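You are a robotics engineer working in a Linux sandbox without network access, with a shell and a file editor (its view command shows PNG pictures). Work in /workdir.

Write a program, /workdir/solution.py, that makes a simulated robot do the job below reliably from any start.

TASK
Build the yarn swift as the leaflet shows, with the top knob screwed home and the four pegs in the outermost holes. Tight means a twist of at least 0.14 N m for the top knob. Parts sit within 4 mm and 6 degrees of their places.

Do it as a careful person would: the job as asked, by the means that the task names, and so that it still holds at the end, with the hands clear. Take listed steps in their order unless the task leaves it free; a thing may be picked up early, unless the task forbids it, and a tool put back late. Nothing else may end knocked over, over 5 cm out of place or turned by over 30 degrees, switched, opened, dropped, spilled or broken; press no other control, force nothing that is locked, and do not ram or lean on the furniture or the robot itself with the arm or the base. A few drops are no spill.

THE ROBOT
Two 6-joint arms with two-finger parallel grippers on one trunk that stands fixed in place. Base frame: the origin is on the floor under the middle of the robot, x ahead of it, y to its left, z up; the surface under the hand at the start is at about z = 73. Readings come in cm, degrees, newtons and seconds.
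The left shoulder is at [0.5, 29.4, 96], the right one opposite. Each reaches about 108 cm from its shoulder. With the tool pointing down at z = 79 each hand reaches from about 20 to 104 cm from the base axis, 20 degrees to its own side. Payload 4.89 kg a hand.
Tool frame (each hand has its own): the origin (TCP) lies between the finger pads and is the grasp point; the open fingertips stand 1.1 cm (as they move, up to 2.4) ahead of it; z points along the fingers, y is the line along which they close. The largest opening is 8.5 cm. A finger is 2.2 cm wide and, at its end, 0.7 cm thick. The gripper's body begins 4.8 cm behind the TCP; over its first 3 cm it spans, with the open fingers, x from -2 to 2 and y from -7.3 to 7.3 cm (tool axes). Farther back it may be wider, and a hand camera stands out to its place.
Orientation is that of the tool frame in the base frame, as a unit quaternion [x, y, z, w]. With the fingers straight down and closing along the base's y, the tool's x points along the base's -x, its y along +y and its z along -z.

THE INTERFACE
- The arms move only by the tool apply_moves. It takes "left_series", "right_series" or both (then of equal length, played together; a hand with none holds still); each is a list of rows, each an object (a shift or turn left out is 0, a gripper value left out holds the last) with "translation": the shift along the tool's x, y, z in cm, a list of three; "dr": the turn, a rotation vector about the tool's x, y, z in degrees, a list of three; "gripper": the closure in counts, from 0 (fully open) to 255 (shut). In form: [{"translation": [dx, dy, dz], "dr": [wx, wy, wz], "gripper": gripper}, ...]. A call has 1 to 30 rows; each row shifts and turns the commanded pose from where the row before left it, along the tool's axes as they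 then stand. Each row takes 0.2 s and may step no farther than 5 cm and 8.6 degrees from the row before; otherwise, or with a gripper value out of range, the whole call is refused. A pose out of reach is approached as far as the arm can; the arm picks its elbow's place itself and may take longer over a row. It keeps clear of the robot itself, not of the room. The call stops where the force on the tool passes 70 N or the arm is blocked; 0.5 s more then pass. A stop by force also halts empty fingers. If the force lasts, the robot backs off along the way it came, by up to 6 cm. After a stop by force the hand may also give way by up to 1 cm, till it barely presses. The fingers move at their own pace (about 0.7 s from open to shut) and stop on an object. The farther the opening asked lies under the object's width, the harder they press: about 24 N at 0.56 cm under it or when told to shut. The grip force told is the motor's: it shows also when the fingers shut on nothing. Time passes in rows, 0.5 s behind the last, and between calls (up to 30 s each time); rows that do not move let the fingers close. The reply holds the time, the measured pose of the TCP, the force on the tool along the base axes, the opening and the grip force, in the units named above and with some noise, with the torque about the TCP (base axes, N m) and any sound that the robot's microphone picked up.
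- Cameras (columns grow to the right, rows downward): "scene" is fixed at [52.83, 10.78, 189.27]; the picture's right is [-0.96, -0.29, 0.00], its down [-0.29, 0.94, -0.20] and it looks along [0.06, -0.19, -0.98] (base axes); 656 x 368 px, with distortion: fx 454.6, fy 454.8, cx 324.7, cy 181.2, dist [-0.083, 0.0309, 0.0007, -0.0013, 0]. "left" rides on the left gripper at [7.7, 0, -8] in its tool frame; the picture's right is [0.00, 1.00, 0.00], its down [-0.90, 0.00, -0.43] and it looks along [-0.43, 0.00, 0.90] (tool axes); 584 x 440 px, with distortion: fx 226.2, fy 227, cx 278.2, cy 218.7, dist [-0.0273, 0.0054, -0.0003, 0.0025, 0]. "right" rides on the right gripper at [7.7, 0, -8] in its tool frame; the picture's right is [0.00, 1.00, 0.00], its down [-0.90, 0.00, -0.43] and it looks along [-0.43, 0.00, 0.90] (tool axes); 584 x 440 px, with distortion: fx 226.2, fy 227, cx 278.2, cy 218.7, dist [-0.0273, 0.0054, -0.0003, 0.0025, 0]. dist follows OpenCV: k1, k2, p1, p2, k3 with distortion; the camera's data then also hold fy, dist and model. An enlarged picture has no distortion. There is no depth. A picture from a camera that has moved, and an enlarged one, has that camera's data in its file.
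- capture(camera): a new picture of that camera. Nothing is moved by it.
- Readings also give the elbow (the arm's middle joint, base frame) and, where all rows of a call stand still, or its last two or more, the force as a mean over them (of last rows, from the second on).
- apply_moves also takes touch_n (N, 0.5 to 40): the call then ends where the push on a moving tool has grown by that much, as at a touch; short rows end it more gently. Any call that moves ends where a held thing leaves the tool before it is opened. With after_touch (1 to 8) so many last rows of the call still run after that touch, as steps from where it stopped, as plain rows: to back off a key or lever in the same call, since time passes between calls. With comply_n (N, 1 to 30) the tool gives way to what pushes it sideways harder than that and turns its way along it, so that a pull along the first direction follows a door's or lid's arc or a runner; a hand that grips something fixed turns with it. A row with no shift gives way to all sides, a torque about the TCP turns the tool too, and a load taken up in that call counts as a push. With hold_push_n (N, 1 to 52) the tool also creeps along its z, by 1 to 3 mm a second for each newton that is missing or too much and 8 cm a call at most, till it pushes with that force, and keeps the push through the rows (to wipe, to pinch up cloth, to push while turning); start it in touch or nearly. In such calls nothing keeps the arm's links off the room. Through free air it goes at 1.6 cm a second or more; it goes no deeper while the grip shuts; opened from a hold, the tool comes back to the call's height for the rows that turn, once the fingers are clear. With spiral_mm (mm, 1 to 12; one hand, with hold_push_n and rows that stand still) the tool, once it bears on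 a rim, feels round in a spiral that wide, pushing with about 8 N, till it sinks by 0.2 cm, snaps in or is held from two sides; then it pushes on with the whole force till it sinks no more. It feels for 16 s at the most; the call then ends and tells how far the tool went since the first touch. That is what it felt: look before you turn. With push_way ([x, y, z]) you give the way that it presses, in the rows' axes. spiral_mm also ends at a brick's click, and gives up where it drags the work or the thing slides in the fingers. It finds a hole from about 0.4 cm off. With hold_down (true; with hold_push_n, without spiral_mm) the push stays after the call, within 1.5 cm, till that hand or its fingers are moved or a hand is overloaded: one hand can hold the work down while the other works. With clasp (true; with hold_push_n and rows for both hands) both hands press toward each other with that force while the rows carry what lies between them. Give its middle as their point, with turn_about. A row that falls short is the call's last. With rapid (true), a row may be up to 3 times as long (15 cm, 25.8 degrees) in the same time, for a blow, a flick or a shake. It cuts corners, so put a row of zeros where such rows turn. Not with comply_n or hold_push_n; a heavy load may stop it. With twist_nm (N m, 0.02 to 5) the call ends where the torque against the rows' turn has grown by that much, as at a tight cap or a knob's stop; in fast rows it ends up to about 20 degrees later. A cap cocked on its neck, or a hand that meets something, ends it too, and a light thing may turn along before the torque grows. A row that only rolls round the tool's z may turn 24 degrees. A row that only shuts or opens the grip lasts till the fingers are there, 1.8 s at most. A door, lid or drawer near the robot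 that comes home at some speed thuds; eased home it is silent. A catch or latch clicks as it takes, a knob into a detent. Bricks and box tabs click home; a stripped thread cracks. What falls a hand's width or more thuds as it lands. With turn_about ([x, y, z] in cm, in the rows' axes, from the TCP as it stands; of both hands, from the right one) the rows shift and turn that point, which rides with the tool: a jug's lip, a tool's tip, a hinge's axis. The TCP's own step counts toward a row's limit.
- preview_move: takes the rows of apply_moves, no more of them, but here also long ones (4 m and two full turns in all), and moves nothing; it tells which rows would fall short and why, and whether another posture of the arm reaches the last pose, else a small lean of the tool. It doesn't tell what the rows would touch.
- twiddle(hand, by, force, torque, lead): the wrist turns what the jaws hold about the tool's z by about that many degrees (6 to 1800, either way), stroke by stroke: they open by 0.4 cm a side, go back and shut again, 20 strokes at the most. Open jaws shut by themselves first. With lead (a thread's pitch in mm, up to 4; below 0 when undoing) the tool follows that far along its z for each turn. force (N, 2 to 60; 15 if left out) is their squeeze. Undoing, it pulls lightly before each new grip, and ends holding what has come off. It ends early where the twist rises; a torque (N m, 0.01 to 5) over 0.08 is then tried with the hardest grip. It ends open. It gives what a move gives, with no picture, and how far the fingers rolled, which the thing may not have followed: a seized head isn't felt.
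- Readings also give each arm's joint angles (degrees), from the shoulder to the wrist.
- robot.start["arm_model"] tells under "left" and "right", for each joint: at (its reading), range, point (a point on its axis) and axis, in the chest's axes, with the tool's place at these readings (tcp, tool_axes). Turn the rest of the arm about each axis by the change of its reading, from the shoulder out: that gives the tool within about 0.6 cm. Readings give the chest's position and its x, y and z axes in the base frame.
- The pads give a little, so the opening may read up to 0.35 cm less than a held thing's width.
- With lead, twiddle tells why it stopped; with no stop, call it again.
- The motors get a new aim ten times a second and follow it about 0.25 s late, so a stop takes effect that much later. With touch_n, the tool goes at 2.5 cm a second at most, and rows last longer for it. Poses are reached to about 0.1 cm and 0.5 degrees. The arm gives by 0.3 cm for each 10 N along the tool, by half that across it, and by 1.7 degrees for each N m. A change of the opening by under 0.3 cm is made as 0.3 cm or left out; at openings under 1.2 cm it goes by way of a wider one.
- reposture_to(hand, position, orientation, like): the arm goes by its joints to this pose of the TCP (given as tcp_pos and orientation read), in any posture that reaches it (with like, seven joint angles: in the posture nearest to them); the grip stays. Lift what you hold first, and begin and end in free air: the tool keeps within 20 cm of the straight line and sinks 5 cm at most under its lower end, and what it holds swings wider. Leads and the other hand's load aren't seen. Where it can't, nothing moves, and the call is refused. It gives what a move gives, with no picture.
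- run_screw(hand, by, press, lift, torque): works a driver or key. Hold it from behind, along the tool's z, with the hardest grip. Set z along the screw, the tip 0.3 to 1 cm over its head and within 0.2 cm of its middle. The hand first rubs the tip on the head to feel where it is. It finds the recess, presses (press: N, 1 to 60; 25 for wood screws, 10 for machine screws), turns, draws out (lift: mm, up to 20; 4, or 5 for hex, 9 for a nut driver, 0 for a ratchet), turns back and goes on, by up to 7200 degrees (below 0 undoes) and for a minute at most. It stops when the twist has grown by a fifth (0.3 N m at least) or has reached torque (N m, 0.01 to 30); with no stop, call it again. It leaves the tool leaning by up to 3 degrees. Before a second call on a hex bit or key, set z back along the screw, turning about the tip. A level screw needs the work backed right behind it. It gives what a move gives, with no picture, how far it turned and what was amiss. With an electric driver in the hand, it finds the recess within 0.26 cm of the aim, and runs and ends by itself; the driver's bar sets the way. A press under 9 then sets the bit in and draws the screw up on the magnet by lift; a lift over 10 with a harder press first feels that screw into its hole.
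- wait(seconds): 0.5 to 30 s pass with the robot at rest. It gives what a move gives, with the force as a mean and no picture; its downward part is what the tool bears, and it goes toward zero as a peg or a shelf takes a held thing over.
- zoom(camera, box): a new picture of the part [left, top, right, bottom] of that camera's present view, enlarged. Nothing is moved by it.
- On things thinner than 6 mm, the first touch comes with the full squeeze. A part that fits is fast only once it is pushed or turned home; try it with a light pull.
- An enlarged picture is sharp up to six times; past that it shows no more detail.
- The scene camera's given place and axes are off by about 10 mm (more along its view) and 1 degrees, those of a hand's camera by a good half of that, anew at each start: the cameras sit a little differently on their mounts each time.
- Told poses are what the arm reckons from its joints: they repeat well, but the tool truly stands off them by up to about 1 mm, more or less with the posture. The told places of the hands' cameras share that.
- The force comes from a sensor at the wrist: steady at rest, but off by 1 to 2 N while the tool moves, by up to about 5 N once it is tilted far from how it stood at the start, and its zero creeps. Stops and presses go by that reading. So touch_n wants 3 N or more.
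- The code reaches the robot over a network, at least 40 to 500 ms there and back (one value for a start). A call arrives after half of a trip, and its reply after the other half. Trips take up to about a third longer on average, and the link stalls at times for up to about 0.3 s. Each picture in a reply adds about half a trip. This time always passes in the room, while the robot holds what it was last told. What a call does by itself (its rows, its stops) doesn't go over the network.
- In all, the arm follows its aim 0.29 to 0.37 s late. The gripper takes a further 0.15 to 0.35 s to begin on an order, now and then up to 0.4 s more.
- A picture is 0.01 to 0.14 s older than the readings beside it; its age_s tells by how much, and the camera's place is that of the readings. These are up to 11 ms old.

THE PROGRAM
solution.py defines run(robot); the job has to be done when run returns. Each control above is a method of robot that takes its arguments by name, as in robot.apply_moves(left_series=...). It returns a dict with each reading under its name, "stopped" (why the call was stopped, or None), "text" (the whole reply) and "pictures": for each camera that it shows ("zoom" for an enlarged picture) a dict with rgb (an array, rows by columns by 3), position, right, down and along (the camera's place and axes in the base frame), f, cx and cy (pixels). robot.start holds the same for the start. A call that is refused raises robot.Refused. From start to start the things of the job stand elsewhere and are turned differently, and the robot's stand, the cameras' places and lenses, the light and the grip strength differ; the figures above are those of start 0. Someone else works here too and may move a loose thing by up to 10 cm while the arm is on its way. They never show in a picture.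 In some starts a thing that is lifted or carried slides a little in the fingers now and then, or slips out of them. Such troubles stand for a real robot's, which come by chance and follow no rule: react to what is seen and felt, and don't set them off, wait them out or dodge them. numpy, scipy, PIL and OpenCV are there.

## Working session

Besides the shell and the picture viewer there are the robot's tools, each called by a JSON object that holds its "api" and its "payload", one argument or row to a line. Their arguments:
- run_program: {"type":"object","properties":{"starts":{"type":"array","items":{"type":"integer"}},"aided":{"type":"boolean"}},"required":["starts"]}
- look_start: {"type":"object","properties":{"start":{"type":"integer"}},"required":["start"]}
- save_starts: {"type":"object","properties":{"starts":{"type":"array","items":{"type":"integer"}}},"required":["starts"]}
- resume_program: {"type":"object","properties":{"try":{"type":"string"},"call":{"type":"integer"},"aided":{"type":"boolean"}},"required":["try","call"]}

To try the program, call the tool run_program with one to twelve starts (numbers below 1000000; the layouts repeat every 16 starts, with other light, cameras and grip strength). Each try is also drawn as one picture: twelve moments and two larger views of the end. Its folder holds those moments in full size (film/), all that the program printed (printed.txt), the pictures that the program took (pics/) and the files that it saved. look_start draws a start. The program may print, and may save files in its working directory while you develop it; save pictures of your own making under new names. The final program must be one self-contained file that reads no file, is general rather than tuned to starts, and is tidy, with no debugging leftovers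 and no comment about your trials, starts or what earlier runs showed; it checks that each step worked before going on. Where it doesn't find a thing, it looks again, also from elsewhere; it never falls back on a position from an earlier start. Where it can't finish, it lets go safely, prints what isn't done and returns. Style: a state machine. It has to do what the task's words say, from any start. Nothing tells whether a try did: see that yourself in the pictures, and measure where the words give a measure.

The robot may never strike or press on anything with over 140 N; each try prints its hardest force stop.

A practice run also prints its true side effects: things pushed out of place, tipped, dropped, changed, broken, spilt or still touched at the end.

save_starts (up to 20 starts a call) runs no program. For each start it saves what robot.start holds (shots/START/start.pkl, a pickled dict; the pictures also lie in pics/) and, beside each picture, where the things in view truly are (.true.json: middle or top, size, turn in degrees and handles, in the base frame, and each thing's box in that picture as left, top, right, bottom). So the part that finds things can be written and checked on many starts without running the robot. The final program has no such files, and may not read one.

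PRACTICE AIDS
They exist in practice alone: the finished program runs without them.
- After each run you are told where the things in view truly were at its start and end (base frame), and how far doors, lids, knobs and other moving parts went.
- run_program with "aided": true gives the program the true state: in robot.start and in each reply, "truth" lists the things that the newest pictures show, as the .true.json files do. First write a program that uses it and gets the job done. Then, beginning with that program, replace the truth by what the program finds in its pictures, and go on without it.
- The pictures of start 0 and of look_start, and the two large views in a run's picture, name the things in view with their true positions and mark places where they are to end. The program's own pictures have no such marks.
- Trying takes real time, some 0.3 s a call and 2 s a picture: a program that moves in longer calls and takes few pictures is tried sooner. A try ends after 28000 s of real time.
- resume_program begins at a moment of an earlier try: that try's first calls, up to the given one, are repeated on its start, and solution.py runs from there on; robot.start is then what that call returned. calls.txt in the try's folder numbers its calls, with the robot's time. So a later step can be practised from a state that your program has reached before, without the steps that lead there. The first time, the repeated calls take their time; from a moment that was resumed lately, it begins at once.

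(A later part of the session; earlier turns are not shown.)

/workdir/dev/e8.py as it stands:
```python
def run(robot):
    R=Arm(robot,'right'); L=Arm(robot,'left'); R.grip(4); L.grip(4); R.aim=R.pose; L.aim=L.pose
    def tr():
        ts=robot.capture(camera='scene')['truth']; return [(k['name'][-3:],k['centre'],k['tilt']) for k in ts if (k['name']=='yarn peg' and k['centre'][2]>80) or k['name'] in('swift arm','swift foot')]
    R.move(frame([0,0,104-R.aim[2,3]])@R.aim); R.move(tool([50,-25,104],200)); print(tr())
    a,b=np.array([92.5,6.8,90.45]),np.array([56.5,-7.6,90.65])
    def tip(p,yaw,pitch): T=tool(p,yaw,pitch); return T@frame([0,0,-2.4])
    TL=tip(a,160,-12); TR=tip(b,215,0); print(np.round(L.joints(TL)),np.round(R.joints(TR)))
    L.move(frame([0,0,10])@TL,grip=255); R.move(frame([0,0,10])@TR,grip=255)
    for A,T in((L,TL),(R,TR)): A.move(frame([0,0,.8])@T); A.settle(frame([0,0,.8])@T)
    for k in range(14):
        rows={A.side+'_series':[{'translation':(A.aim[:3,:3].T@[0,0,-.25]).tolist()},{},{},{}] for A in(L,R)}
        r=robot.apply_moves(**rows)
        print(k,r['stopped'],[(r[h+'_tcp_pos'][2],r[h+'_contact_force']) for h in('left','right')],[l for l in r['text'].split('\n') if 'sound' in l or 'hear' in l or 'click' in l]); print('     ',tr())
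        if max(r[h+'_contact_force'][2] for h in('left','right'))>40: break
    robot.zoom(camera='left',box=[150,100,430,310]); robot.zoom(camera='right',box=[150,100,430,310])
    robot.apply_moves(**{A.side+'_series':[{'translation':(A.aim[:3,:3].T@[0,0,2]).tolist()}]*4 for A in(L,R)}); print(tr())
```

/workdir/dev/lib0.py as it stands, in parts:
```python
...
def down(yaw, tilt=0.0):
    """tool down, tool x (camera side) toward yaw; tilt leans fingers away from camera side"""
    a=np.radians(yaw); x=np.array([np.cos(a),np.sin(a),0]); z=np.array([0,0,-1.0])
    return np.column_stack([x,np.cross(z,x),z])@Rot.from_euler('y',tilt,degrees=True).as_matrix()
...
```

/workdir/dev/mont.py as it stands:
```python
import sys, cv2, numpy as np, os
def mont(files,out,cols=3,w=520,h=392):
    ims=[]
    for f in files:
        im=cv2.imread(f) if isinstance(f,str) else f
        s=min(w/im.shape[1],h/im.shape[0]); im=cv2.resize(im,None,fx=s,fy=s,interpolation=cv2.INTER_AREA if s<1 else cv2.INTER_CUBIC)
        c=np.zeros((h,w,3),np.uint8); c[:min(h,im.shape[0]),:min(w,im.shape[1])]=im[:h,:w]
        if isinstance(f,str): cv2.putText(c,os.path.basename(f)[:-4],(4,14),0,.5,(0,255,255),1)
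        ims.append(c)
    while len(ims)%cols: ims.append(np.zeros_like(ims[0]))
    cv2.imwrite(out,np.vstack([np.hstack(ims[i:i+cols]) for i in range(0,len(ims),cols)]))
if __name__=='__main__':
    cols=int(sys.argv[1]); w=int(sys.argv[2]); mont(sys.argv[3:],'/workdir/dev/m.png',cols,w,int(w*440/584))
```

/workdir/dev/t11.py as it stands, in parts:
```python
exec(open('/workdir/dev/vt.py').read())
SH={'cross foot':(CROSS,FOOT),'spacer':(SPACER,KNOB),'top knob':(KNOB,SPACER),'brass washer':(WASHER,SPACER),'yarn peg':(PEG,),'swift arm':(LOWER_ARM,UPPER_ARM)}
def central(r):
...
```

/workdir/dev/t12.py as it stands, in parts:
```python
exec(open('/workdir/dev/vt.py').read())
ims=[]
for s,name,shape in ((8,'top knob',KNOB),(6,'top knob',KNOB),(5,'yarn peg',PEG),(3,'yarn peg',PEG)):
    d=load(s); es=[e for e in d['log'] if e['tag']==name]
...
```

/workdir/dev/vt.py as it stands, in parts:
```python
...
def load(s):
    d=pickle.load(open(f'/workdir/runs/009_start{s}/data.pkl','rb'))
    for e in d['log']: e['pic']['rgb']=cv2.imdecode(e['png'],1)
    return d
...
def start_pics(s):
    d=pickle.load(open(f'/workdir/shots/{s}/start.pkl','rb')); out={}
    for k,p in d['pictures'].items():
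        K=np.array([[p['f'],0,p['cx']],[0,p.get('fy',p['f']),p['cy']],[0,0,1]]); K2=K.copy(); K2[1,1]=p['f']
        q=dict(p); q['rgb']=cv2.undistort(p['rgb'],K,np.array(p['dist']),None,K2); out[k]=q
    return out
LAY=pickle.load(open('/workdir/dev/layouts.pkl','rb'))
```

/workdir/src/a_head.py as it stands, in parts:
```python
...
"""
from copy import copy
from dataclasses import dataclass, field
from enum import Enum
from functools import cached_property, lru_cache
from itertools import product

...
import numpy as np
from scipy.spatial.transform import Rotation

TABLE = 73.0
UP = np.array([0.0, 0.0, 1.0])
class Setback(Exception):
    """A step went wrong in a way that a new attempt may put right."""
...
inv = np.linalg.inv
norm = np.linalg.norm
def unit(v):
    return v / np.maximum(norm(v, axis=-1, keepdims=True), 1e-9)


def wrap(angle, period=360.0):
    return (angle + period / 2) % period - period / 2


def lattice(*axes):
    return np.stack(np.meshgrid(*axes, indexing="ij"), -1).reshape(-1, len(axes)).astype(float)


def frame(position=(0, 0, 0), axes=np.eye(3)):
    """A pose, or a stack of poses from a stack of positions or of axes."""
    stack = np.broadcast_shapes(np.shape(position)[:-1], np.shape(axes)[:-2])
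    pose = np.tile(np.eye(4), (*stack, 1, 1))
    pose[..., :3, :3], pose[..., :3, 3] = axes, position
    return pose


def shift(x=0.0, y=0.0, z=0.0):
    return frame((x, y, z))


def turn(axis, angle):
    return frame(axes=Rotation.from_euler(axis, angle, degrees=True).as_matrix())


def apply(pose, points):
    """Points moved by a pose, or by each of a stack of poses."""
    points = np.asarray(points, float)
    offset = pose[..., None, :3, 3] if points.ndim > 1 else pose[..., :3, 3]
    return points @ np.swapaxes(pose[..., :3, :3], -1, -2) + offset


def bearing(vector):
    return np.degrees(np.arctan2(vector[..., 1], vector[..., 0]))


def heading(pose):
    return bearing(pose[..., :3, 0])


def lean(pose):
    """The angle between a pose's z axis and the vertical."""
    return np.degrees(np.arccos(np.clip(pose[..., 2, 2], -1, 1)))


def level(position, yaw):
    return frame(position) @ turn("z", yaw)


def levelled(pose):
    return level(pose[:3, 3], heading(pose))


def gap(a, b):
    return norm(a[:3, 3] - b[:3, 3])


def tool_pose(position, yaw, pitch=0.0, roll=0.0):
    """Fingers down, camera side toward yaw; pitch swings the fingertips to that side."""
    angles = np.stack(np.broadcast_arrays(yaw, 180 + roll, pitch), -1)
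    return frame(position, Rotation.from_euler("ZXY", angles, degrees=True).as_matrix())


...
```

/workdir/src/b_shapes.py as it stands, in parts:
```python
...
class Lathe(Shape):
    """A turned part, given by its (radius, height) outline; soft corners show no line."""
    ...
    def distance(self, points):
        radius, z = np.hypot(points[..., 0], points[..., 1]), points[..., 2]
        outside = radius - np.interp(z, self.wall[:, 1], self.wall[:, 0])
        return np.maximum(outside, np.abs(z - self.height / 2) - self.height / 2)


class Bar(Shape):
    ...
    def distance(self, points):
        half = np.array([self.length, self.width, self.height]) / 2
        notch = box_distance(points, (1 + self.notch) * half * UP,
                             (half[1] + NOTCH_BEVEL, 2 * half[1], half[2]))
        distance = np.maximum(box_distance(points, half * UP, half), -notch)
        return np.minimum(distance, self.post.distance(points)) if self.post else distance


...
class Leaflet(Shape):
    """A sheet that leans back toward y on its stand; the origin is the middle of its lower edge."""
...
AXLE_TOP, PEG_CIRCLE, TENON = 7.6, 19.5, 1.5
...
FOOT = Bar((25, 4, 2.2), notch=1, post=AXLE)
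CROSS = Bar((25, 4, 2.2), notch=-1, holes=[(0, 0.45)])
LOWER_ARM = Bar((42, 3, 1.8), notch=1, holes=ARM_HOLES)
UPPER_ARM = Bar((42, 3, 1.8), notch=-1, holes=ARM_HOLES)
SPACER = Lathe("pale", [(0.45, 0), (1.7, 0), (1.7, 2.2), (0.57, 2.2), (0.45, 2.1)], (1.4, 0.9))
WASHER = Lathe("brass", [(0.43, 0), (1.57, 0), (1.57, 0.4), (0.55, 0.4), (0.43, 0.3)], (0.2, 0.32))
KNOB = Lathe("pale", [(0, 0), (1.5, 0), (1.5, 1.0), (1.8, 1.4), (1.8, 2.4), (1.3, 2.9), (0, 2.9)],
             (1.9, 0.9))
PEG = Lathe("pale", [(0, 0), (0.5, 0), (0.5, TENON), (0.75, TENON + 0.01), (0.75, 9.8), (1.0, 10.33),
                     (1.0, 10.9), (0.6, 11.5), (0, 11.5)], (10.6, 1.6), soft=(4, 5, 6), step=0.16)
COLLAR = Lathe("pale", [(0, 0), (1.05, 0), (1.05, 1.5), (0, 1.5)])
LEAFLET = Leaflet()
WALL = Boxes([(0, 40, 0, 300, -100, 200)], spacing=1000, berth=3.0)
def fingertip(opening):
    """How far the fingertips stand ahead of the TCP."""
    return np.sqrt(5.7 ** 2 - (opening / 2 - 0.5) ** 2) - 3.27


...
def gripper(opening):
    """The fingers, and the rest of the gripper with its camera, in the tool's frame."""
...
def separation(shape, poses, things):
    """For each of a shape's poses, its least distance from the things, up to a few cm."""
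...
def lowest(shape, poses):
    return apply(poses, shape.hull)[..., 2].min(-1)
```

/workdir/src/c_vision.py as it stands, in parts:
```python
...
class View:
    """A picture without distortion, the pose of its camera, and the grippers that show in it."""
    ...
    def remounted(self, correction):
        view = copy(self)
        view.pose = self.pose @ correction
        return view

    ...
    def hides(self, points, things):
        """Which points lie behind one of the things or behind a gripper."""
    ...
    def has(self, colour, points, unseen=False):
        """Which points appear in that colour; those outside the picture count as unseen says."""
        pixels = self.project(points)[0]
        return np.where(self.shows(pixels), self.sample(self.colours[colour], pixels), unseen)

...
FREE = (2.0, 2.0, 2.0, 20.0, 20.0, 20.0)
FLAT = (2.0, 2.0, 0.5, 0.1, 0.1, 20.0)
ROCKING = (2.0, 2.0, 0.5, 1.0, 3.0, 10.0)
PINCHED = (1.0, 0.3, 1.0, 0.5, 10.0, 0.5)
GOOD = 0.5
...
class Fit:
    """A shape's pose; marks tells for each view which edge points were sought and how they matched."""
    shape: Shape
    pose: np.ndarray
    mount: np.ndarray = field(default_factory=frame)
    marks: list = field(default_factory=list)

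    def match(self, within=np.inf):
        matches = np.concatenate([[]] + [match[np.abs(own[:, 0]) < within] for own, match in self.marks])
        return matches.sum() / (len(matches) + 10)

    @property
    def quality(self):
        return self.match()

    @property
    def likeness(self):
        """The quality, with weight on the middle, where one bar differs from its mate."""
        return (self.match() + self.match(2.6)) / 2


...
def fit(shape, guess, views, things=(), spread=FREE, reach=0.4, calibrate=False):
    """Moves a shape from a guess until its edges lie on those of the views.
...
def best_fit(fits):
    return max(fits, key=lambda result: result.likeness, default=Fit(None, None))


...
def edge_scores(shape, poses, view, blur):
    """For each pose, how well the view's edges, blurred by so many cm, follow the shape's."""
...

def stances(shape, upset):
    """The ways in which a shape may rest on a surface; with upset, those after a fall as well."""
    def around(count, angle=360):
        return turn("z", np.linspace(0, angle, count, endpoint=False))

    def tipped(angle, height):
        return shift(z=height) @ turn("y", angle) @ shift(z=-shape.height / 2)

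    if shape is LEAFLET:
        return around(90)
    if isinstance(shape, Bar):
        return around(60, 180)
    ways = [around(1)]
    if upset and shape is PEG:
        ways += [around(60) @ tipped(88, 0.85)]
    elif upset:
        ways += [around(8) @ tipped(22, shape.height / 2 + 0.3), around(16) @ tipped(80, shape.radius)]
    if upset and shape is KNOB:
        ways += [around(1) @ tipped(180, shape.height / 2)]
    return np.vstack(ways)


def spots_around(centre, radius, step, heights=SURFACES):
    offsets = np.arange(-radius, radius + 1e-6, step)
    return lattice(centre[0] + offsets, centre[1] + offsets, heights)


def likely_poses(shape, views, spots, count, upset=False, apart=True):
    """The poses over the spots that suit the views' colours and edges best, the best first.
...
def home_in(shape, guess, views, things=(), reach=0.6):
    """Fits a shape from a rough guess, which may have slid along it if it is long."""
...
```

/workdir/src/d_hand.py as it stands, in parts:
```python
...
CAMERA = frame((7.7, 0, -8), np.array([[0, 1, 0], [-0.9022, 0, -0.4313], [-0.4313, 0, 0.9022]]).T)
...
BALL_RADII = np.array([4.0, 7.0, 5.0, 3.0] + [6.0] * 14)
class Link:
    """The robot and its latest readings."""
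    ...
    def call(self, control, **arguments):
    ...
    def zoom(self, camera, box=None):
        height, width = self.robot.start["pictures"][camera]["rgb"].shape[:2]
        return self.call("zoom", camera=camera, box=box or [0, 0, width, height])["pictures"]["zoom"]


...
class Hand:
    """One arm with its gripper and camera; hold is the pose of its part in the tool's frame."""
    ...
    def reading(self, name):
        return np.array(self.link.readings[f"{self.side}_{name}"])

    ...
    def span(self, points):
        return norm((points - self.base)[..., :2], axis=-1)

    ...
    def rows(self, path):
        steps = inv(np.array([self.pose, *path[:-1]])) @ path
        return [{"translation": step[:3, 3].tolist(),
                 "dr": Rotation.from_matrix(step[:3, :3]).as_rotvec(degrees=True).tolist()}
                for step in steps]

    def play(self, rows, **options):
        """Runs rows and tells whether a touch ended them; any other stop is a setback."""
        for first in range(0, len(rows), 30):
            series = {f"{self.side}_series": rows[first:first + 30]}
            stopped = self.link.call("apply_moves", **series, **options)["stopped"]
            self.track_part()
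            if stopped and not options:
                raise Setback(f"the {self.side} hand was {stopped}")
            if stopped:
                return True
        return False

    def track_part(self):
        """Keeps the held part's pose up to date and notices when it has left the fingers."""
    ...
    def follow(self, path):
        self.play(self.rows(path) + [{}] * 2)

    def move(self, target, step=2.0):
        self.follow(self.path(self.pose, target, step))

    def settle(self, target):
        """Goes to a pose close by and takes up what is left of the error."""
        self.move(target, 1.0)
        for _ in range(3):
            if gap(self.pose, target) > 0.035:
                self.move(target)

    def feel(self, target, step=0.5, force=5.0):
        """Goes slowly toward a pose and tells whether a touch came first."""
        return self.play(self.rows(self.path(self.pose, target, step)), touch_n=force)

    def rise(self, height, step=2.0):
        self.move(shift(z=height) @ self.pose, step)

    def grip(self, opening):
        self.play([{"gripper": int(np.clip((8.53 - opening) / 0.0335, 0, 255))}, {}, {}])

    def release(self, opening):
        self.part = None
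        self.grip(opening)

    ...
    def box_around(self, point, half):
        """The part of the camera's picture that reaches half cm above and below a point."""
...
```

```bash
cd /workdir && cat > src/e_plan.py <<'E'
# ---------------------------------------------------------------- the parts and the room

AIR = TABLE + 14.5
CELLS = lattice(np.arange(0, 170), np.arange(-110, 160), [TABLE]).reshape(170, 270, 3)


@dataclass(eq=False)
class Part:
    """A part of the kit. It first meets its base entry cm above its seat there."""
    name: str
    shape: Shape
    base: "Part" = None
    seat: np.ndarray = None
    entry: float = 0.0
    pose: np.ndarray = None
    last_pose: np.ndarray = None
    placed: bool = False
    fast: bool = False

    @property
    def middle(self):
        return apply(self.pose, self.shape.height / 2 * UP)

    def lose(self):
        self.pose, self.last_pose, self.placed = None, self.pose, False

    def goal(self):
        """Its upright pose below the point where it enters the base as that stands now."""
        return levelled(self.base.pose @ self.seat @ shift(z=self.entry)) @ shift(z=-self.entry)

    def level_goal(self):
        """Its pose when the base, which may rock on the axle, lies level."""
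        return levelled(self.base.pose) @ self.seat


def kit():
    """The parts in the order of the leaflet; the pegs of one arm follow each other."""
    foot = Part("foot", FOOT)

    def on_axle(name, shape, height, yaw=0):
        return Part(name, shape, foot, level(height * UP, yaw), AXLE_TOP - height)

    lower = on_axle("lower arm", LOWER_ARM, 4.8, 45)
    upper = Part("upper arm", UPPER_ARM, lower, turn("z", 90), lower.entry)
    pegs = [Part(f"peg in the {arm.name}", PEG, arm, shift(x, 0, arm.shape.height - TENON), TENON)
            for arm in (lower, upper) for x in (PEG_CIRCLE, -PEG_CIRCLE)]
    return [foot, on_axle("cross foot", CROSS, 0, 90), on_axle("spacer", SPACER, 2.2),
            on_axle("washer", WASHER, 4.4), lower, upper, on_axle("knob", KNOB, 6.6), *pegs]


def spins(shape):
    """The turns about its axis that leave a shape as it was."""
    return turn("z", np.arange(0, 360, 180 if isinstance(shape, Bar) else 15))


def spun_like(shape, pose, other):
    """A pose, spun as far as its shape allows to match another."""
    angle = heading(inv(pose) @ other @ turn("z", 90)) - 90
    return pose @ turn("z", 180 * round(angle / 180) if isinstance(shape, Bar) else angle)


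def squared(shape, hold):
    """A hold as the flat pads leave it: the part in their middle, with its y along theirs."""
    y = np.array([0.0, np.sign(hold[1, 1]) if isinstance(shape, Bar) else -1.0, 0.0])
    z = unit(hold[:3, 2] * [1, 0, 1])
    waist = apply(hold, shape.waist * UP) * [1, 0, 1]
    return frame(waist, np.column_stack([np.cross(y, z), y, z])) @ shift(z=-shape.waist)


def slant(tools):
    return 180 - lean(tools)


def grasps(shape, pose, offset=4.4):
    """Tool poses that take a part, each with its pitch to the part and a cost for a poor view."""
    if isinstance(shape, Bar):
        x, yaw, pitch = lattice((-offset, offset), (0, 180), np.arange(-40, 41, 10)).T
        costs = 0.5 * ((x < 0) != (yaw == 0))
    else:
        pose = spun_like(shape, pose, level((0, 0, 0), bearing(pose[:3, 2]) if lean(pose) > 5 else 0))
        x, yaw, pitch = lattice([0], np.arange(0, 360, 15), np.arange(-60, 61, 10)).T
        costs = 3.0 * (shape is PEG) * (pitch > 10)
    tip = fingertip(shape.width)
    contacts = pose @ tool_pose(np.outer(x, (1, 0, 0)) + shape.waist * UP, yaw, pitch)
    tools = contacts @ shift(z=shape.depth - tip)
    floor = lowest(shape, pose) + (-0.13 if shape is WASHER else 0.2)
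    tools[:, 2, 3] += np.maximum(floor - lowest(gripper(shape.width)[0], tools), 0)
    x, y, z = (inv(tools) @ contacts)[:, :3, 3].T
    fine = (np.abs(x) < 0.9) & (np.abs(y) < 0.3) & (z < tip - 0.25) & (slant(tools) < 56)
    return tools[fine], pitch[fine], (costs + (pitch / 50) ** 2)[fine]


def cheapest(bounds, cost):
    """The index and value of the least cost(index), which is never under bounds[index]."""
    best, least = None, np.inf
    for index in np.argsort(bounds):
        if bounds[index] >= least:
            break
        value = cost(index)
        if value < least:
            best, least = index, value
    return best, least


@dataclass
class Grasp:
    part: Part
    hand: Hand = None
    tool: np.ndarray = None
    opening: float = 0.0
    cost: float = np.inf


class Room:
    """What stands where, and the ways that the hands can take between it."""

    def __init__(self, robot):
        self.link = Link(robot)
        self.hands = [Hand(self.link, side) for side in ("left", "right")]
        self.parts = kit()
        self.foot = self.parts[0]
        self.fixtures = []
        self.table = self.bare = None

    def other(self, hand):
        return self.hands[hand is self.hands[0]]

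    def things(self, *without):
        return self.fixtures + [(part.shape, part.pose) for part in self.parts
                                if part.pose is not None and part not in without
                                and not (part.placed and self.foot.pose is None)]

    def missing(self, shape=None):
        return [part for part in self.parts if part.pose is None and shape in (None, part.shape)]

    def put(self, part, pose):
        """Notes where a part is; the foot takes along what sits on it."""
        before = part.last_pose if part.pose is None else part.pose
        if part is self.foot and before is not None:
            pose = spun_like(FOOT, pose, before)
            for rider in self.parts[1:]:
                if rider.placed:
                    rider.pose = levelled(pose) @ inv(levelled(before)) @ rider.pose
        part.pose = pose

    def slack(self, hand, tools, opening, things, other_tool):
        """For each pose, the room to spare around the gripper and the arm."""
        fingers, body = gripper(opening)
        balls = hand.posture(tools).balls
        others = self.other(hand).posture(other_tool[None]).balls[0]
        between = norm(balls[:, :, None] - others, axis=-1) - BALL_RADII[:, None] - BALL_RADII
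        links = [(shape.distance(apply(inv(pose), balls[:, 4:])) - shape.berth).min(1) - 7
                 for shape, pose in things]
        return np.min([separation(fingers, tools, things) - 0.1, separation(body, tools, things) - 0.5,
                       lowest(body, tools) - TABLE - 1.7, between.min((1, 2)) - 3, *links], 0)

    def strain(self, hand, tools):
        """How awkward each pose is for the arm; endless where it can't be taken."""
        posture = hand.posture(tools)
        cost = ((slant(tools) / 30) ** 2 + (np.maximum(48 - posture.bend, 0) / 15) ** 2
                + (np.maximum(np.abs(posture.roll) - 130, 0) / 30) ** 2)
        return np.where(posture.possible(6), cost, np.inf)

    def crowding(self, hand, tool, opening, things, other_tool=None):
        """A cost for too little room at a pose and on the way straight down to it."""
        tools = frame(np.outer((0, 1.5, 3.5, 6, 9), UP)) @ tool
        other_tool = self.other(hand).rest if other_tool is None else other_tool
        slack = self.slack(hand, tools, opening, things, other_tool).min()
        reached = hand.posture(tools).possible(3).all()
        return 2 * max(1.2 - slack, 0) ** 2 if slack > 0 and reached else np.inf

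    def placing(self, hand, part, hold, goals, opening):
        """The best tool pose that sets a part so held at one of the goals, and its cost."""
        tools, things = goals @ inv(hold), self.things(part)
        strains = self.strain(hand, tools)
        if hand.part:
            strains += np.abs(wrap(heading(tools) - heading(hand.pose))) / 600
        index, cost = cheapest(strains, lambda k: strains[k] + self.crowding(
            hand, shift(z=0.7) @ tools[k], opening, things))
        return None if index is None else tools[index], cost

    def grasp(self, part, goals=None, hands=None, square=False, offset=4.4, other_tool=None, also=()):
        """The best way to take a part and, if there are goals, to bring it to one of them.

        With square, the tool has to point along the part's axis.
        """
        shape, things, best = part.shape, self.things(part) + list(also), Grasp(part)
        tools, pitches, costs = grasps(shape, part.pose, offset)
        if len(tools) == 0:
            return best
        holds = np.array([squared(shape, hold) for hold in inv(tools) @ part.pose])
        for hand, (play, surcharge) in product(hands or self.hands, ((1.6, 0.0), (0.9, 0.6))):
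            opening = round(shape.width + play, 1)
            own = costs + surcharge + self.strain(hand, tools) + np.where(square & (pitches != 0), np.inf, 0)
            own += np.abs(hand.posture(tools).roll) / 600
            bounds = own.copy()
            if goals is not None:
                ends = (goals @ inv(holds)[:, None]).reshape(-1, 4, 4)
                bounds += self.strain(hand, ends).reshape(len(tools), -1).min(1)

            def cost(k):
                if separation(gripper(opening)[1], tools[k:k + 1], [(shape, part.pose)])[0] < 0.3:
                    return np.inf
                total = own[k] + self.crowding(hand, tools[k], opening, things, other_tool)
                if goals is not None and total < np.inf:
                    total += self.placing(hand, part, holds[k], goals, opening)[1]
                return total

            index, total = cheapest(np.where(bounds < best.cost, bounds, np.inf), cost)
            if total < best.cost:
                best = Grasp(part, hand, tools[index], opening, total)
        return best

    def route(self, hand, target):
        """The lowest clear way to a pose: up, across and down; None if there is none."""
        start, part, things = hand.pose, hand.part, self.things(hand.part)
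        step, other_tool = 2.5 if part else 4.0, self.other(hand).pose
        floor = TABLE + 4.5 if part and not self.missing(PEG) else AIR - 0.3
        if self.slack(hand, target[None], hand.opening, things, other_tool)[0] < 0:
            return None
        for height in np.arange(min(start[2, 3], target[2, 3]), 122, 2.5):
            up, over = (shift(z=max(height - pose[2, 3], 0)) @ pose for pose in (start, target))
            across = np.array([up, *hand.path(up, over, step)])
            solids = [(shape, across) for shape in gripper(hand.opening)]
            solids += [(part.shape, across @ hand.hold)] if part else []
            path = np.vstack([hand.path(start, up, step), across[1:], hand.path(over, target, step)])
            if (min(lowest(*solid).min() for solid in solids) > floor
                    and hand.posture(path).possible(0).all()
                    and (not part or separation(*solids[-1], things).min() > 2.0)
                    and self.slack(hand, across, hand.opening, things, other_tool).min() > 1.5):
                return path
        return None

    def go(self, hand, target):
        path = self.route(hand, target)
        if path is None:
            raise Setback(f"the {hand.side} hand has no clear way")
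        hand.follow(path)

    def park(self, hand):
        if gap(hand.pose, hand.rest) > 3:
            self.go(hand, hand.rest)

    def make_way(self, hand):
        """Parks the other hand unless it is holding something."""
        if not self.other(hand).part:
            self.park(self.other(hand))

    def inside(self, area, points):
        """How far points lie inside an area of the table, which is given as a mask over CELLS."""
        depth = cv2.distanceTransform(area.astype(np.uint8), cv2.DIST_L2, 5)
        depth -= cv2.distanceTransform((~area).astype(np.uint8), cv2.DIST_L2, 5)
        index = np.clip(np.rint(points - CELLS[0, 0])[..., :2], 0, np.array(area.shape) - 1).astype(int)
        return depth[index[..., 0], index[..., 1]]

    def site_faults(self, feet):
        """For each pose of the foot, by how many cm in all the finished swift would lack room or reach."""
        def lacking(needed, values):
            return np.maximum(needed - values.reshape(len(feet), -1).min(1), 0)

        def spokes(radii, yaw):
            return apply(feet, np.vstack([apply(turn("z", yaw + quarter), np.outer(radii, (1, 0, 0)))
                                          for quarter in (0, 90, 180, 270)]))

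        rotor, holes = spokes(np.arange(8, 22, 3.0), 45), spokes([PEG_CIRCLE], 45)
        faults = 2 * lacking(3.5, self.inside(self.bare, spokes(np.arange(2, 12, 3.0), 0)))
        faults += 0.3 * lacking(1.5, self.inside(self.table, holes))
        later = [(part.shape, part.pose) for part in self.parts[5:] if part.pose is not None and not part.placed]
        for shape, pose in later + [thing for thing in self.fixtures if thing[0] is LEAFLET]:
            outline = apply(pose, shape.hull)[:, :2]
            faults += lacking(5 if shape is UPPER_ARM else 8, KDTree(outline).query(rotor[..., :2])[0])
        spans = np.array([hand.span(holes) for hand in self.hands])
        for part in self.parts[1:]:
            if part.pose is not None and not part.placed:
                limit = 96 if isinstance(part.shape, Bar) or part.shape is PEG else 85
                goal = spans.max(2) if part.shape is PEG else [hand.span(feet[:, :3, 3]) for hand in self.hands]
                faults += 0.5 * np.min([np.maximum(goal[k] - limit, 0) + 2 * max(hand.span(part.middle) - limit - 5, 0)
                                        for k, hand in enumerate(self.hands)], 0)
        for a, b in ((0, 2), (1, 3)):
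            pair = np.minimum(np.maximum(spans[0, :, a], spans[1, :, b]), np.maximum(spans[0, :, b], spans[1, :, a]))
            faults += np.maximum(pair - 94, 0)
        return faults

    def best_site(self):
        """The foot's pose if the swift can be built there, else a better one close by."""
        now = levelled(self.foot.pose)
        moves = lattice(*[np.arange(-22, 23, 2)] * 2, np.arange(-25, 26, 5))
        feet = level(now[:3, 3] + moves * [1, 1, 0], heading(now) + moves[:, 2])
        effort = norm(moves * [1, 1, 0.3], axis=1)
        return feet[np.argmin(self.site_faults(feet) + 1.0 * (effort > 0) + 0.1 * effort)]

    def resting_places(self, part):
        """Poses on the bare table, handy for both hands, in which a part can be put down."""
        shape = part.shape
        spots = CELLS[::3, ::3][self.bare[::3, ::3]]
        spots = spots[self.inside(self.bare, spots) > 5]
        spans = np.max([hand.span(spots) for hand in self.hands], 0)
        spots = spots[np.argsort(spans + 0.3 * norm(spots - part.middle, axis=1))]
        ways = turn("z", np.arange(0, 360, 30))
        if shape is PEG:
            ways = np.vstack(ways[:, None] @ tipped(PEG, 88, 0.85) @ turn("z", (0, 180)))
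        places = []
        for spot in spots:
            poses = frame(spot) @ ways
            poses = poses[self.inside(self.bare, apply(poses, shape.hull)).min(1) > 3]
            places += list(poses[separation(shape, poses, self.things(part)) > 4.9])
            if len(places) > 60:
                break
        if not places:
            raise Setback(f"there is no room to put down the {part.name}")
        return np.array(places)


E
cat > src/f_look.py <<'E'
# ---------------------------------------------------------------- looking and handling

SIGHT = unit(np.array([-0.3, 0.0, 0.95]))
KIN = ((FOOT, CROSS), (LOWER_ARM, UPPER_ARM), (SPACER, KNOB), (WASHER,), (PEG,))


def frame_size(shape):
    """The cm that a picture of a shape has to take in to each side of its middle."""
    return max(shape.radius, shape.height / 2) * 0.9 + 3


class Bench(Room):
    """Finds and measures the parts with the cameras, and takes hold of them."""

    def __init__(self, robot):
        super().__init__(robot)
        self.overview = []
        self.random = np.random.default_rng(0)

    def view(self, hand, point, half):
        picture = self.link.zoom(hand.side, hand.box_around(point, half))
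        return View(picture, hand.mount, [solid for each in self.hands for solid in each.solids()])

    def tour(self, hand, point, distance, slants):
        """Brings the camera to look at a point from each slant in turn, from different sides."""
        self.make_way(hand)
        yaws, pitches = lattice(np.arange(0, 360, 15), np.arange(-40, 61, 10)).T
        tools = tool_pose(np.zeros((len(yaws), 3)), yaws, pitches)
        rays = tools[:, :3, :3] @ SIGHT
        tools[:, :3, 3] = point - distance * rays - tools[:, :3, :3] @ CAMERA[:3, 3]
        solids = gripper(hand.opening)
        tools[:, :3, 3] -= rays * (np.maximum(AIR - np.minimum(*[lowest(solid, tools) for solid in solids]), 0)
                                   / -rays[:, 2])[:, None]
        costs = self.strain(hand, tools) / 2 + self.random.uniform(0, 0.3, len(tools))
        rolls = hand.posture(tools).roll
        for wanted in slants:
            turning = np.abs(rolls - hand.posture(hand.pose[None]).roll) / 150
            total = costs + turning + ((np.degrees(np.arccos(-rays[:, 2])) - wanted) / 10) ** 2
            order = [index for index in np.argsort(total)[:60] if total[index] < np.inf]
            for index in order:
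                path = self.route(hand, tools[index])
                if path is not None:
                    break
            else:
                raise Setback(f"the {hand.side} camera can't get a view")
            hand.follow(path)
            apart = np.degrees(np.arccos(np.clip(rays @ rays[index], -1, 1)))
            costs += (np.maximum(36 - apart, 0) / 8) ** 2
            yield

    def look(self, hand, point, halves, distance=26, slants=(32, 32)):
        return [self.view(hand, point, half) for _ in self.tour(hand, point, distance, slants) for half in halves]

    def look_at(self, hand, shape, pose):
        half = frame_size(shape)
        return self.look(hand, apply(pose, shape.height / 2 * UP), [half], max(26, 1.4 * half))

    def take_overview(self):
        self.overview += [View(self.link.zoom("scene"))]
        self.overview += [View(self.link.zoom(hand.side), hand.mount) for hand in self.hands]

    def map_room(self):
        """Finds the table, the leaflet on it and the wall behind it in the overview."""
        green = np.any([view.has("green", CELLS) for view in self.overview], 0).astype(np.uint8)
        green = cv2.morphologyEx(green, cv2.MORPH_OPEN, np.ones((5, 5), np.uint8))
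        count, labels, stats, _ = cv2.connectedComponentsWithStats(cv2.dilate(green, np.ones((15, 15), np.uint8)))
        if count < 2:
            raise Setback("the table is not to be seen")
        cells = cv2.findNonZero(green * (labels == 1 + np.argmax(stats[1:, cv2.CC_STAT_AREA])))
        self.table = cv2.fillConvexPoly(0 * green, cv2.convexHull(cells), 1) > 0
        spots = CELLS[::2, ::2][self.table[::2, ::2]]
        leaflet = max((fit(LEAFLET, guess, [view], spread=(4, 4, 1, 2, 2, 10), reach=3)
                       for view in self.overview for guess in likely_poses(LEAFLET, [view], spots, 1)),
                      key=lambda result: result.quality, default=Fit(None, None))
        if leaflet.quality < 0.3:
            raise Setback("the leaflet is not to be seen")
        back = heading(leaflet.pose) + 90
        back += wrap(-cv2.minAreaRect(cells)[2] - back, 90)
        wall = turn("z", back) @ shift(x=apply(turn("z", -back), CELLS[self.table])[:, 0].max())
        self.fixtures = [(LEAFLET, levelled(leaflet.pose)), (WALL, wall)]

    def map_bare_table(self, hand):
        """Notes where the table is free of everything but the foot."""
        views = self.look(hand, self.foot.middle, [60], 40, (18, 18))
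        covered = np.all([view.has("red", CELLS, True) | view.has("pale", CELLS, True) for view in views], 0)
        own = FOOT.distance(apply(inv(self.foot.pose), CELLS + UP)) < 1.5
        self.bare = (self.inside(self.table, CELLS) > 2) & (own | ~covered)
        self.bare &= LEAFLET.distance(apply(inv(self.fixtures[0][1]), CELLS + UP)) > 2

    def patches(self, colour):
        """The middles of patches of a colour in the overview that no known part accounts for."""
        cells = CELLS[self.table] + 1.5 * UP
        shown = [cells[view.has(colour, cells)] for view in self.overview]
        cells = np.unique(np.vstack([points[~view.hides(points, self.fixtures[:1])]
                                     for view, points in zip(self.overview, shown)]), axis=0)
        while True:
            for shape, pose in self.things():
                cells = cells[shape.distance(apply(inv(pose), cells)) > 3.5]
            if len(cells) < 3:
                return
            groups = KDTree(cells).query_ball_point(cells, 14)
            middle = cells[max(groups, key=len)].mean(0)
            cells = cells[norm(cells - middle, axis=1) > 16]
            yield middle

    def calibrate(self, hand):
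        """Learns how the hand's camera truly sits from views of one of the two feet."""
        for spot in sorted(list(self.patches("red"))[:5], key=hand.span):
            views = self.look(hand, spot, [24], 38, [18])
            spots = spots_around(spot, 16, 0.8)
            result = best_fit(home_in(shape, guess, views) for shape in (FOOT, CROSS)
                              for guess in likely_poses(shape, views, spots, 3))
            if result.likeness < 0.45:
                continue
            middle, mount = apply(result.pose, UP), hand.mount
            for _ in self.tour(hand, middle, 27, (25, 30, 30, 5, 40)):
                views.append(self.view(hand, apply(result.pose, UP), 14))
                for reach in (1.2, 0.4):
                    result = best_fit(fit(shape, result.pose, views, reach=reach, calibrate=True)
                                      for shape in (FOOT, CROSS))
                    hand.mount = hand.mount @ result.mount
                    views = [view.remounted(result.mount) for view in views]
            if result.quality > 0.55:
                hand.calibrated = True
                return
            hand.mount = mount
        raise Setback(f"the {hand.side} camera could not be calibrated")

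    def places_to_look(self):
        """Where the missing parts were last, where their colours show, and then the whole table."""
        for part in self.missing():
            if part.pose is None and part.last_pose is not None:
                yield part.last_pose[:3, 3] * [1, 1, 0] + (TABLE + 1.5) * UP
        if any(part.last_pose is not None for part in self.missing()):
            for hand in self.hands:
                self.park(hand)
            self.overview = []
            self.take_overview()
        for colour in ("brass", "red", "pale"):
            for spot in self.patches(colour):
                if not any(part.shape.colour == colour for part in self.missing()):
                    break
                yield spot
        sweep = CELLS[::28, ::28][self.table[::28, ::28]] + 1.5 * UP
        yield from (spot for spot in sweep if min(hand.span(spot) for hand in self.hands) < 100)

    def search(self):
        """Looks for the missing parts until all are found or no place is left."""
        for spot in self.places_to_look():
            hand = min(self.hands, key=lambda each: each.span(spot) - 40 * bool(each.part))
            try:
                views = self.look(hand, spot, [25], 38, (26, 26))
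                for upset, shape in product((False, True), (FOOT, CROSS, LOWER_ARM, UPPER_ARM, WASHER, PEG, SPACER, KNOB)):
                    if self.missing(shape) and not (upset and isinstance(shape, Bar)):
                        self.find(hand, shape, spot, views, upset)
            except Setback as setback:
                print(f"While searching: {setback}.")
            if not self.missing():
                return

    def vacant(self, points):
        return np.all([shape.distance(apply(inv(pose), points)) > 0.4 for shape, pose in self.things()], 0)

    def find(self, hand, shape, spot, views, upset):
        """Takes a close look at whatever resembles a shape in views of the table around a spot."""
        spots = spots_around(spot, 24, 1.6 * shape.blur)
        spots = spots[(self.inside(self.table, spots) > -3) & self.vacant(spots + shape.height / 2 * UP)]
        for guess in likely_poses(shape, views, spots, len(self.missing(shape)) + 3, upset):
            if self.missing(shape) and self.vacant(apply(guess, shape.height / 2 * UP)):
                rough = home_in(shape, guess, views, self.things())
                if rough.quality > 0.42 and self.vacant(apply(rough.pose, shape.height / 2 * UP)):
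                    self.identify(hand, rough)

    def identify(self, hand, rough):
        """Tells from close by which part a find is, and how it lies."""
        views, things = self.look_at(hand, rough.shape, rough.pose), self.things()
        kin = next(kin for kin in KIN if rough.shape in kin)
        fits = [home_in(shape, rough.pose, views, things) for shape in kin]
        if best_fit(fits).quality < 0.68 and rough.shape.extent < 5:
            middle = apply(rough.pose, rough.shape.height / 2 * UP)
            fits += [home_in(shape, guess, views, things) for shape in kin for guess in
                     likely_poses(shape, views, spots_around(middle, 1.6, 0.4), 6, upset=True, apart=False)]
        best = best_fit(fits)
        if best.quality > GOOD and self.missing(best.shape) and self.vacant(apply(best.pose, best.shape.height / 2 * UP)):
            self.put(self.missing(best.shape)[0], best.pose)

    def refit(self, part, views, reach=0.5):
        """Measures a part again near where it was; it is lost if the last view doesn't bear that out."""
        flat, things = part is self.foot, self.things(part)
        guess = levelled(part.pose) if flat else part.pose
        spread = FLAT if flat else ROCKING if part.placed and part.shape.extent > 20 else FREE
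        result = fit(part.shape, guess, views, things, spread, reach)
        if result.quality < 0.6:
            result = best_fit([result, fit(part.shape, fit(part.shape, guess, views, things, spread, 1.5).pose,
                                           views, things, spread)])
        if min(result.quality, Fit(None, None, marks=result.marks[-1:]).quality + 0.1) < GOOD - 0.05:
            (self.foot if part.placed and part.shape is not PEG else part).lose()
            raise Setback(f"the {part.name} is not where it was")
        self.put(part, result.pose)
        return result

    def refit_hold(self, hand, views):
        """Measures how the held part sits in the fingers, where it may have slid or swung."""
        part, tool = hand.part, hand.pose
        shape, things = part.shape, self.things(part)
        guess = tool @ squared(shape, hand.hold)
        result = fit(shape, guess, views, things, PINCHED, 0.5)
        if result.quality < 0.6:
            x, z, swing = lattice(*[np.arange(-2, 2.1, 0.2)] * 2, np.arange(-30, 31, 2)).T
            pivot = shift(z=fingertip(shape.width) - shape.depth)
            poses = tool @ frame(np.column_stack([x, 0 * x, z])) @ pivot @ turn("y", swing) @ inv(tool @ pivot) @ guess
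            scores = sum(edge_scores(shape, poses, view, 0.15) for view in views)
            result = best_fit([result] + [fit(shape, poses[index], views, things, PINCHED, 0.4)
                                          for index in np.argsort(-scores)[:40:8]])
        if result.quality < GOOD - 0.1:
            raise Setback(f"the {part.name} can't be made out in the fingers")
        hand.hold, part.pose = inv(tool) @ result.pose, result.pose
        return result

    def views_of_work(self, hand):
        """A wide and a close picture of the held part where it will meet its base."""
        part = hand.part
        point = part.pose[:3, 3] - 0.8 * UP
        return [self.view(hand, point, 17), self.view(hand, point, 6 if isinstance(part.shape, Bar) else 4.5)]

    def take(self, grasp, views):
        """Closes the hand on a part, with a last look just before; the views show where it lay."""
        hand, part, shape = grasp.hand, grasp.part, grasp.part.shape
        self.make_way(hand)
        hand.grip(grasp.opening)
        hover = shift(z=3.5) @ grasp.tool
        low = min(lowest(solid, hover) for solid in gripper(grasp.opening))
        self.go(hand, shift(z=max(AIR - low, 0)) @ hover)
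        if low < AIR and hand.feel(hover, 0.8):
            part.lose()
            raise Setback(f"something is in the way above the {part.name}")
        hand.settle(hover)
        before = part.pose
        self.refit(part, [*views, self.view(hand, part.middle, frame_size(shape))])
        tool = spun_like(shape, part.pose, before) @ inv(before) @ grasp.tool
        if not isinstance(shape, Bar):
            tool = frame(tool[:3, 3], grasp.tool[:3, :3])
        hand.settle(shift(z=3.5) @ tool)
        if hand.feel(tool):
            if gap(hand.pose, tool) > 0.7:
                raise Setback(f"the fingers met something at the {part.name}")
            hand.rise(0.2)
        else:
            hand.settle(tool)
        hand.grip(0)
        if not -0.55 < hand.opening - shape.width < 0.3:
            hand.grip(grasp.opening)
            raise Setback(f"the fingers missed the {part.name}")
        hand.part, hand.hold = part, squared(shape, inv(hand.pose) @ part.pose)
        hand.track_part()


E
cat > src/g_build.py <<'E'
# ---------------------------------------------------------------- the job

class State(Enum):
    SURVEY = "survey"
    CHOOSE = "choose"
    SEARCH = "search"
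    SITE = "site"
    PICK = "pick"
    SET_ASIDE = "set_aside"
    PLACE = "place"
    CHECK = "check"
    TIGHTEN = "tighten"
    PRESS = "press"
    RECOVER = "recover"
    FINISH = "finish"
    DONE = "done"


class Builder:
    """The state machine; each state is the method of its name and returns the next state."""

    PATIENCE = 8
    KNOB_TORQUE, THREAD_PITCH_MM = 0.2, 1.0

    def __init__(self, robot):
        self.bench = Bench(robot)
        self.foot = self.bench.foot
        self.part, self.hand = self.foot, None
        self.setbacks = Counter()
        self.stumbles = 0
        self.push = 13.0

    def run(self):
        state = State.SURVEY
        while state is not State.DONE:
            try:
                state = getattr(self, state.value)()
            except Setback as setback:
                print(f"Setback in {state.value}: {setback}.")
                self.setbacks[self.part] += 1
                self.stumbles += 1
                state = State.RECOVER if self.setbacks[self.part] < self.PATIENCE else State.FINISH

    def survey(self):
        bench = self.bench
        bench.take_overview()
        for hand in bench.hands:
            hand.rise(max(hand.rest[2, 3] - hand.pose[2, 3], 0))
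            hand.move(hand.rest, 4.0)
        bench.take_overview()
        bench.map_room()
        for hand in bench.hands:
            if not hand.calibrated:
                bench.calibrate(hand)
        bench.search()
        return State.CHOOSE

    def choose(self):
        """Goes on with the first step of the leaflet that isn't done."""
        for part in self.bench.parts:
            self.part = part
            if part.pose is None:
                return State.SEARCH
            if not part.placed:
                return State.SITE if part is self.foot else State.PLACE if part is self.held() else State.PICK
            if part.shape is KNOB and not part.fast:
                return State.TIGHTEN
            if part.shape is PEG and not part.fast and all(peg.placed for peg in self.pair()):
                return State.PRESS
        return State.FINISH

    def held(self):
        return self.hand and self.hand.part

    def pair(self):
        return [part for part in self.bench.parts if part.shape is PEG and part.base is self.part.base]

    def search(self):
        self.bench.search()
        if self.part.pose is None:
            raise Setback(f"the {self.part.name} was not found")
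        return State.CHOOSE

    def site(self):
        """Leaves the foot where it is if the swift has room there, else shifts it."""
        bench, foot = self.bench, self.foot
        hand = self.hand if self.held() else min(bench.hands, key=lambda each: each.span(foot.middle))
        bench.map_bare_table(hand)
        views = bench.look_at(hand, FOOT, foot.pose)
        bench.refit(foot, views)
        site = bench.best_site()
        if gap(site, foot.pose) > 1 or abs(wrap(heading(site) - heading(foot.pose))) > 2:
            if self.held():
                return State.SET_ASIDE
            grasp = min((bench.grasp(foot, site[None], [hand], offset=offset) for offset in (4.4, 9.0)),
                        key=lambda each: each.cost)
            if grasp.hand:
                self.hand = hand
                bench.take(grasp, views)
                start, end = hand.pose, site @ inv(hand.hold)
                hand.rise(0.3)
                hand.play(hand.rows(hand.path(hand.pose, shift(z=0.3) @ end, 0.5)), touch_n=10)
                hand.feel(frame((*hand.pose[:2, 3], start[2, 3] - 0.1), hand.pose[:3, :3]), 0.2)
                foot.pose = levelled(foot.pose)
                self.let_go(hand)
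                bench.refit(foot, bench.look_at(hand, FOOT, foot.pose))
        foot.placed = True
        print("The foot stands ready.")
        return State.CHOOSE

    def let_go(self, hand):
        opening = hand.part.shape.width + 1.4
        hand.release(opening)
        hand.rise(4.0, 1.0)

    def plan_pick(self, part):
        """A grasp that brings a part to its place or else to the table, and the state after it."""
        grasp = self.bench.grasp(part, part.goal() @ spins(part.shape), square=part.shape is KNOB)
        if grasp.hand:
            return grasp, State.PLACE
        grasp = self.bench.grasp(part, self.bench.resting_places(part))
        if grasp.hand:
            return grasp, State.SET_ASIDE
        raise Setback(f"no hand can take the {part.name}")

    def pick(self):
        bench, part = self.bench, self.part
        views = bench.look_at(self.plan_pick(part)[0].hand, part.shape, part.pose)
        bench.refit(part, views)
        grasp, state = self.plan_pick(part)
        self.hand = hand = grasp.hand
        bench.take(grasp, views)
        if part.shape is PEG and lean(part.pose) < 10 and part.pose[2, 3] < TABLE + 2:
            bench.fixtures.append((COLLAR, levelled(part.pose)))
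        hand.rise(4.0, 0.7)
        bench.refit_hold(hand, bench.views_of_work(hand))
        self.stumbles = 0
        return state

    def set_aside(self):
        """Puts the held part down on the bare table, to take it afresh from there."""
        bench, hand = self.bench, self.hand
        part = hand.part
        tool, _ = bench.placing(hand, part, squared(part.shape, hand.hold), bench.resting_places(part), hand.opening + 1.4)
        if tool is None:
            raise Setback(f"the {part.name} can't be put down as it is held")
        bench.go(hand, shift(z=3) @ tool)
        hand.feel(shift(z=-1) @ tool, 0.3)
        self.let_go(hand)
        return State.CHOOSE

    def align(self, height):
        """Brings the held part to hang so many cm over where it enters its base."""
        bench, hand = self.bench, self.hand
        part = hand.part
        for _ in range(4):
            views = bench.views_of_work(hand)
            bench.refit_hold(hand, views)
            bench.refit(part.base, views)
            goal = shift(z=part.entry + height) @ spun_like(part.shape, part.goal(), part.pose)
            error = inv(goal) @ part.pose
            if norm(error[:2, 3]) < 0.06 and abs(error[2, 3]) < 0.4 and lean(error) < 0.8 and abs(heading(error)) < 0.8:
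                break
            if error[2, 3] < -height:
                hand.rise(-error[2, 3])
            hand.settle(goal @ inv(hand.hold))

    def lower(self):
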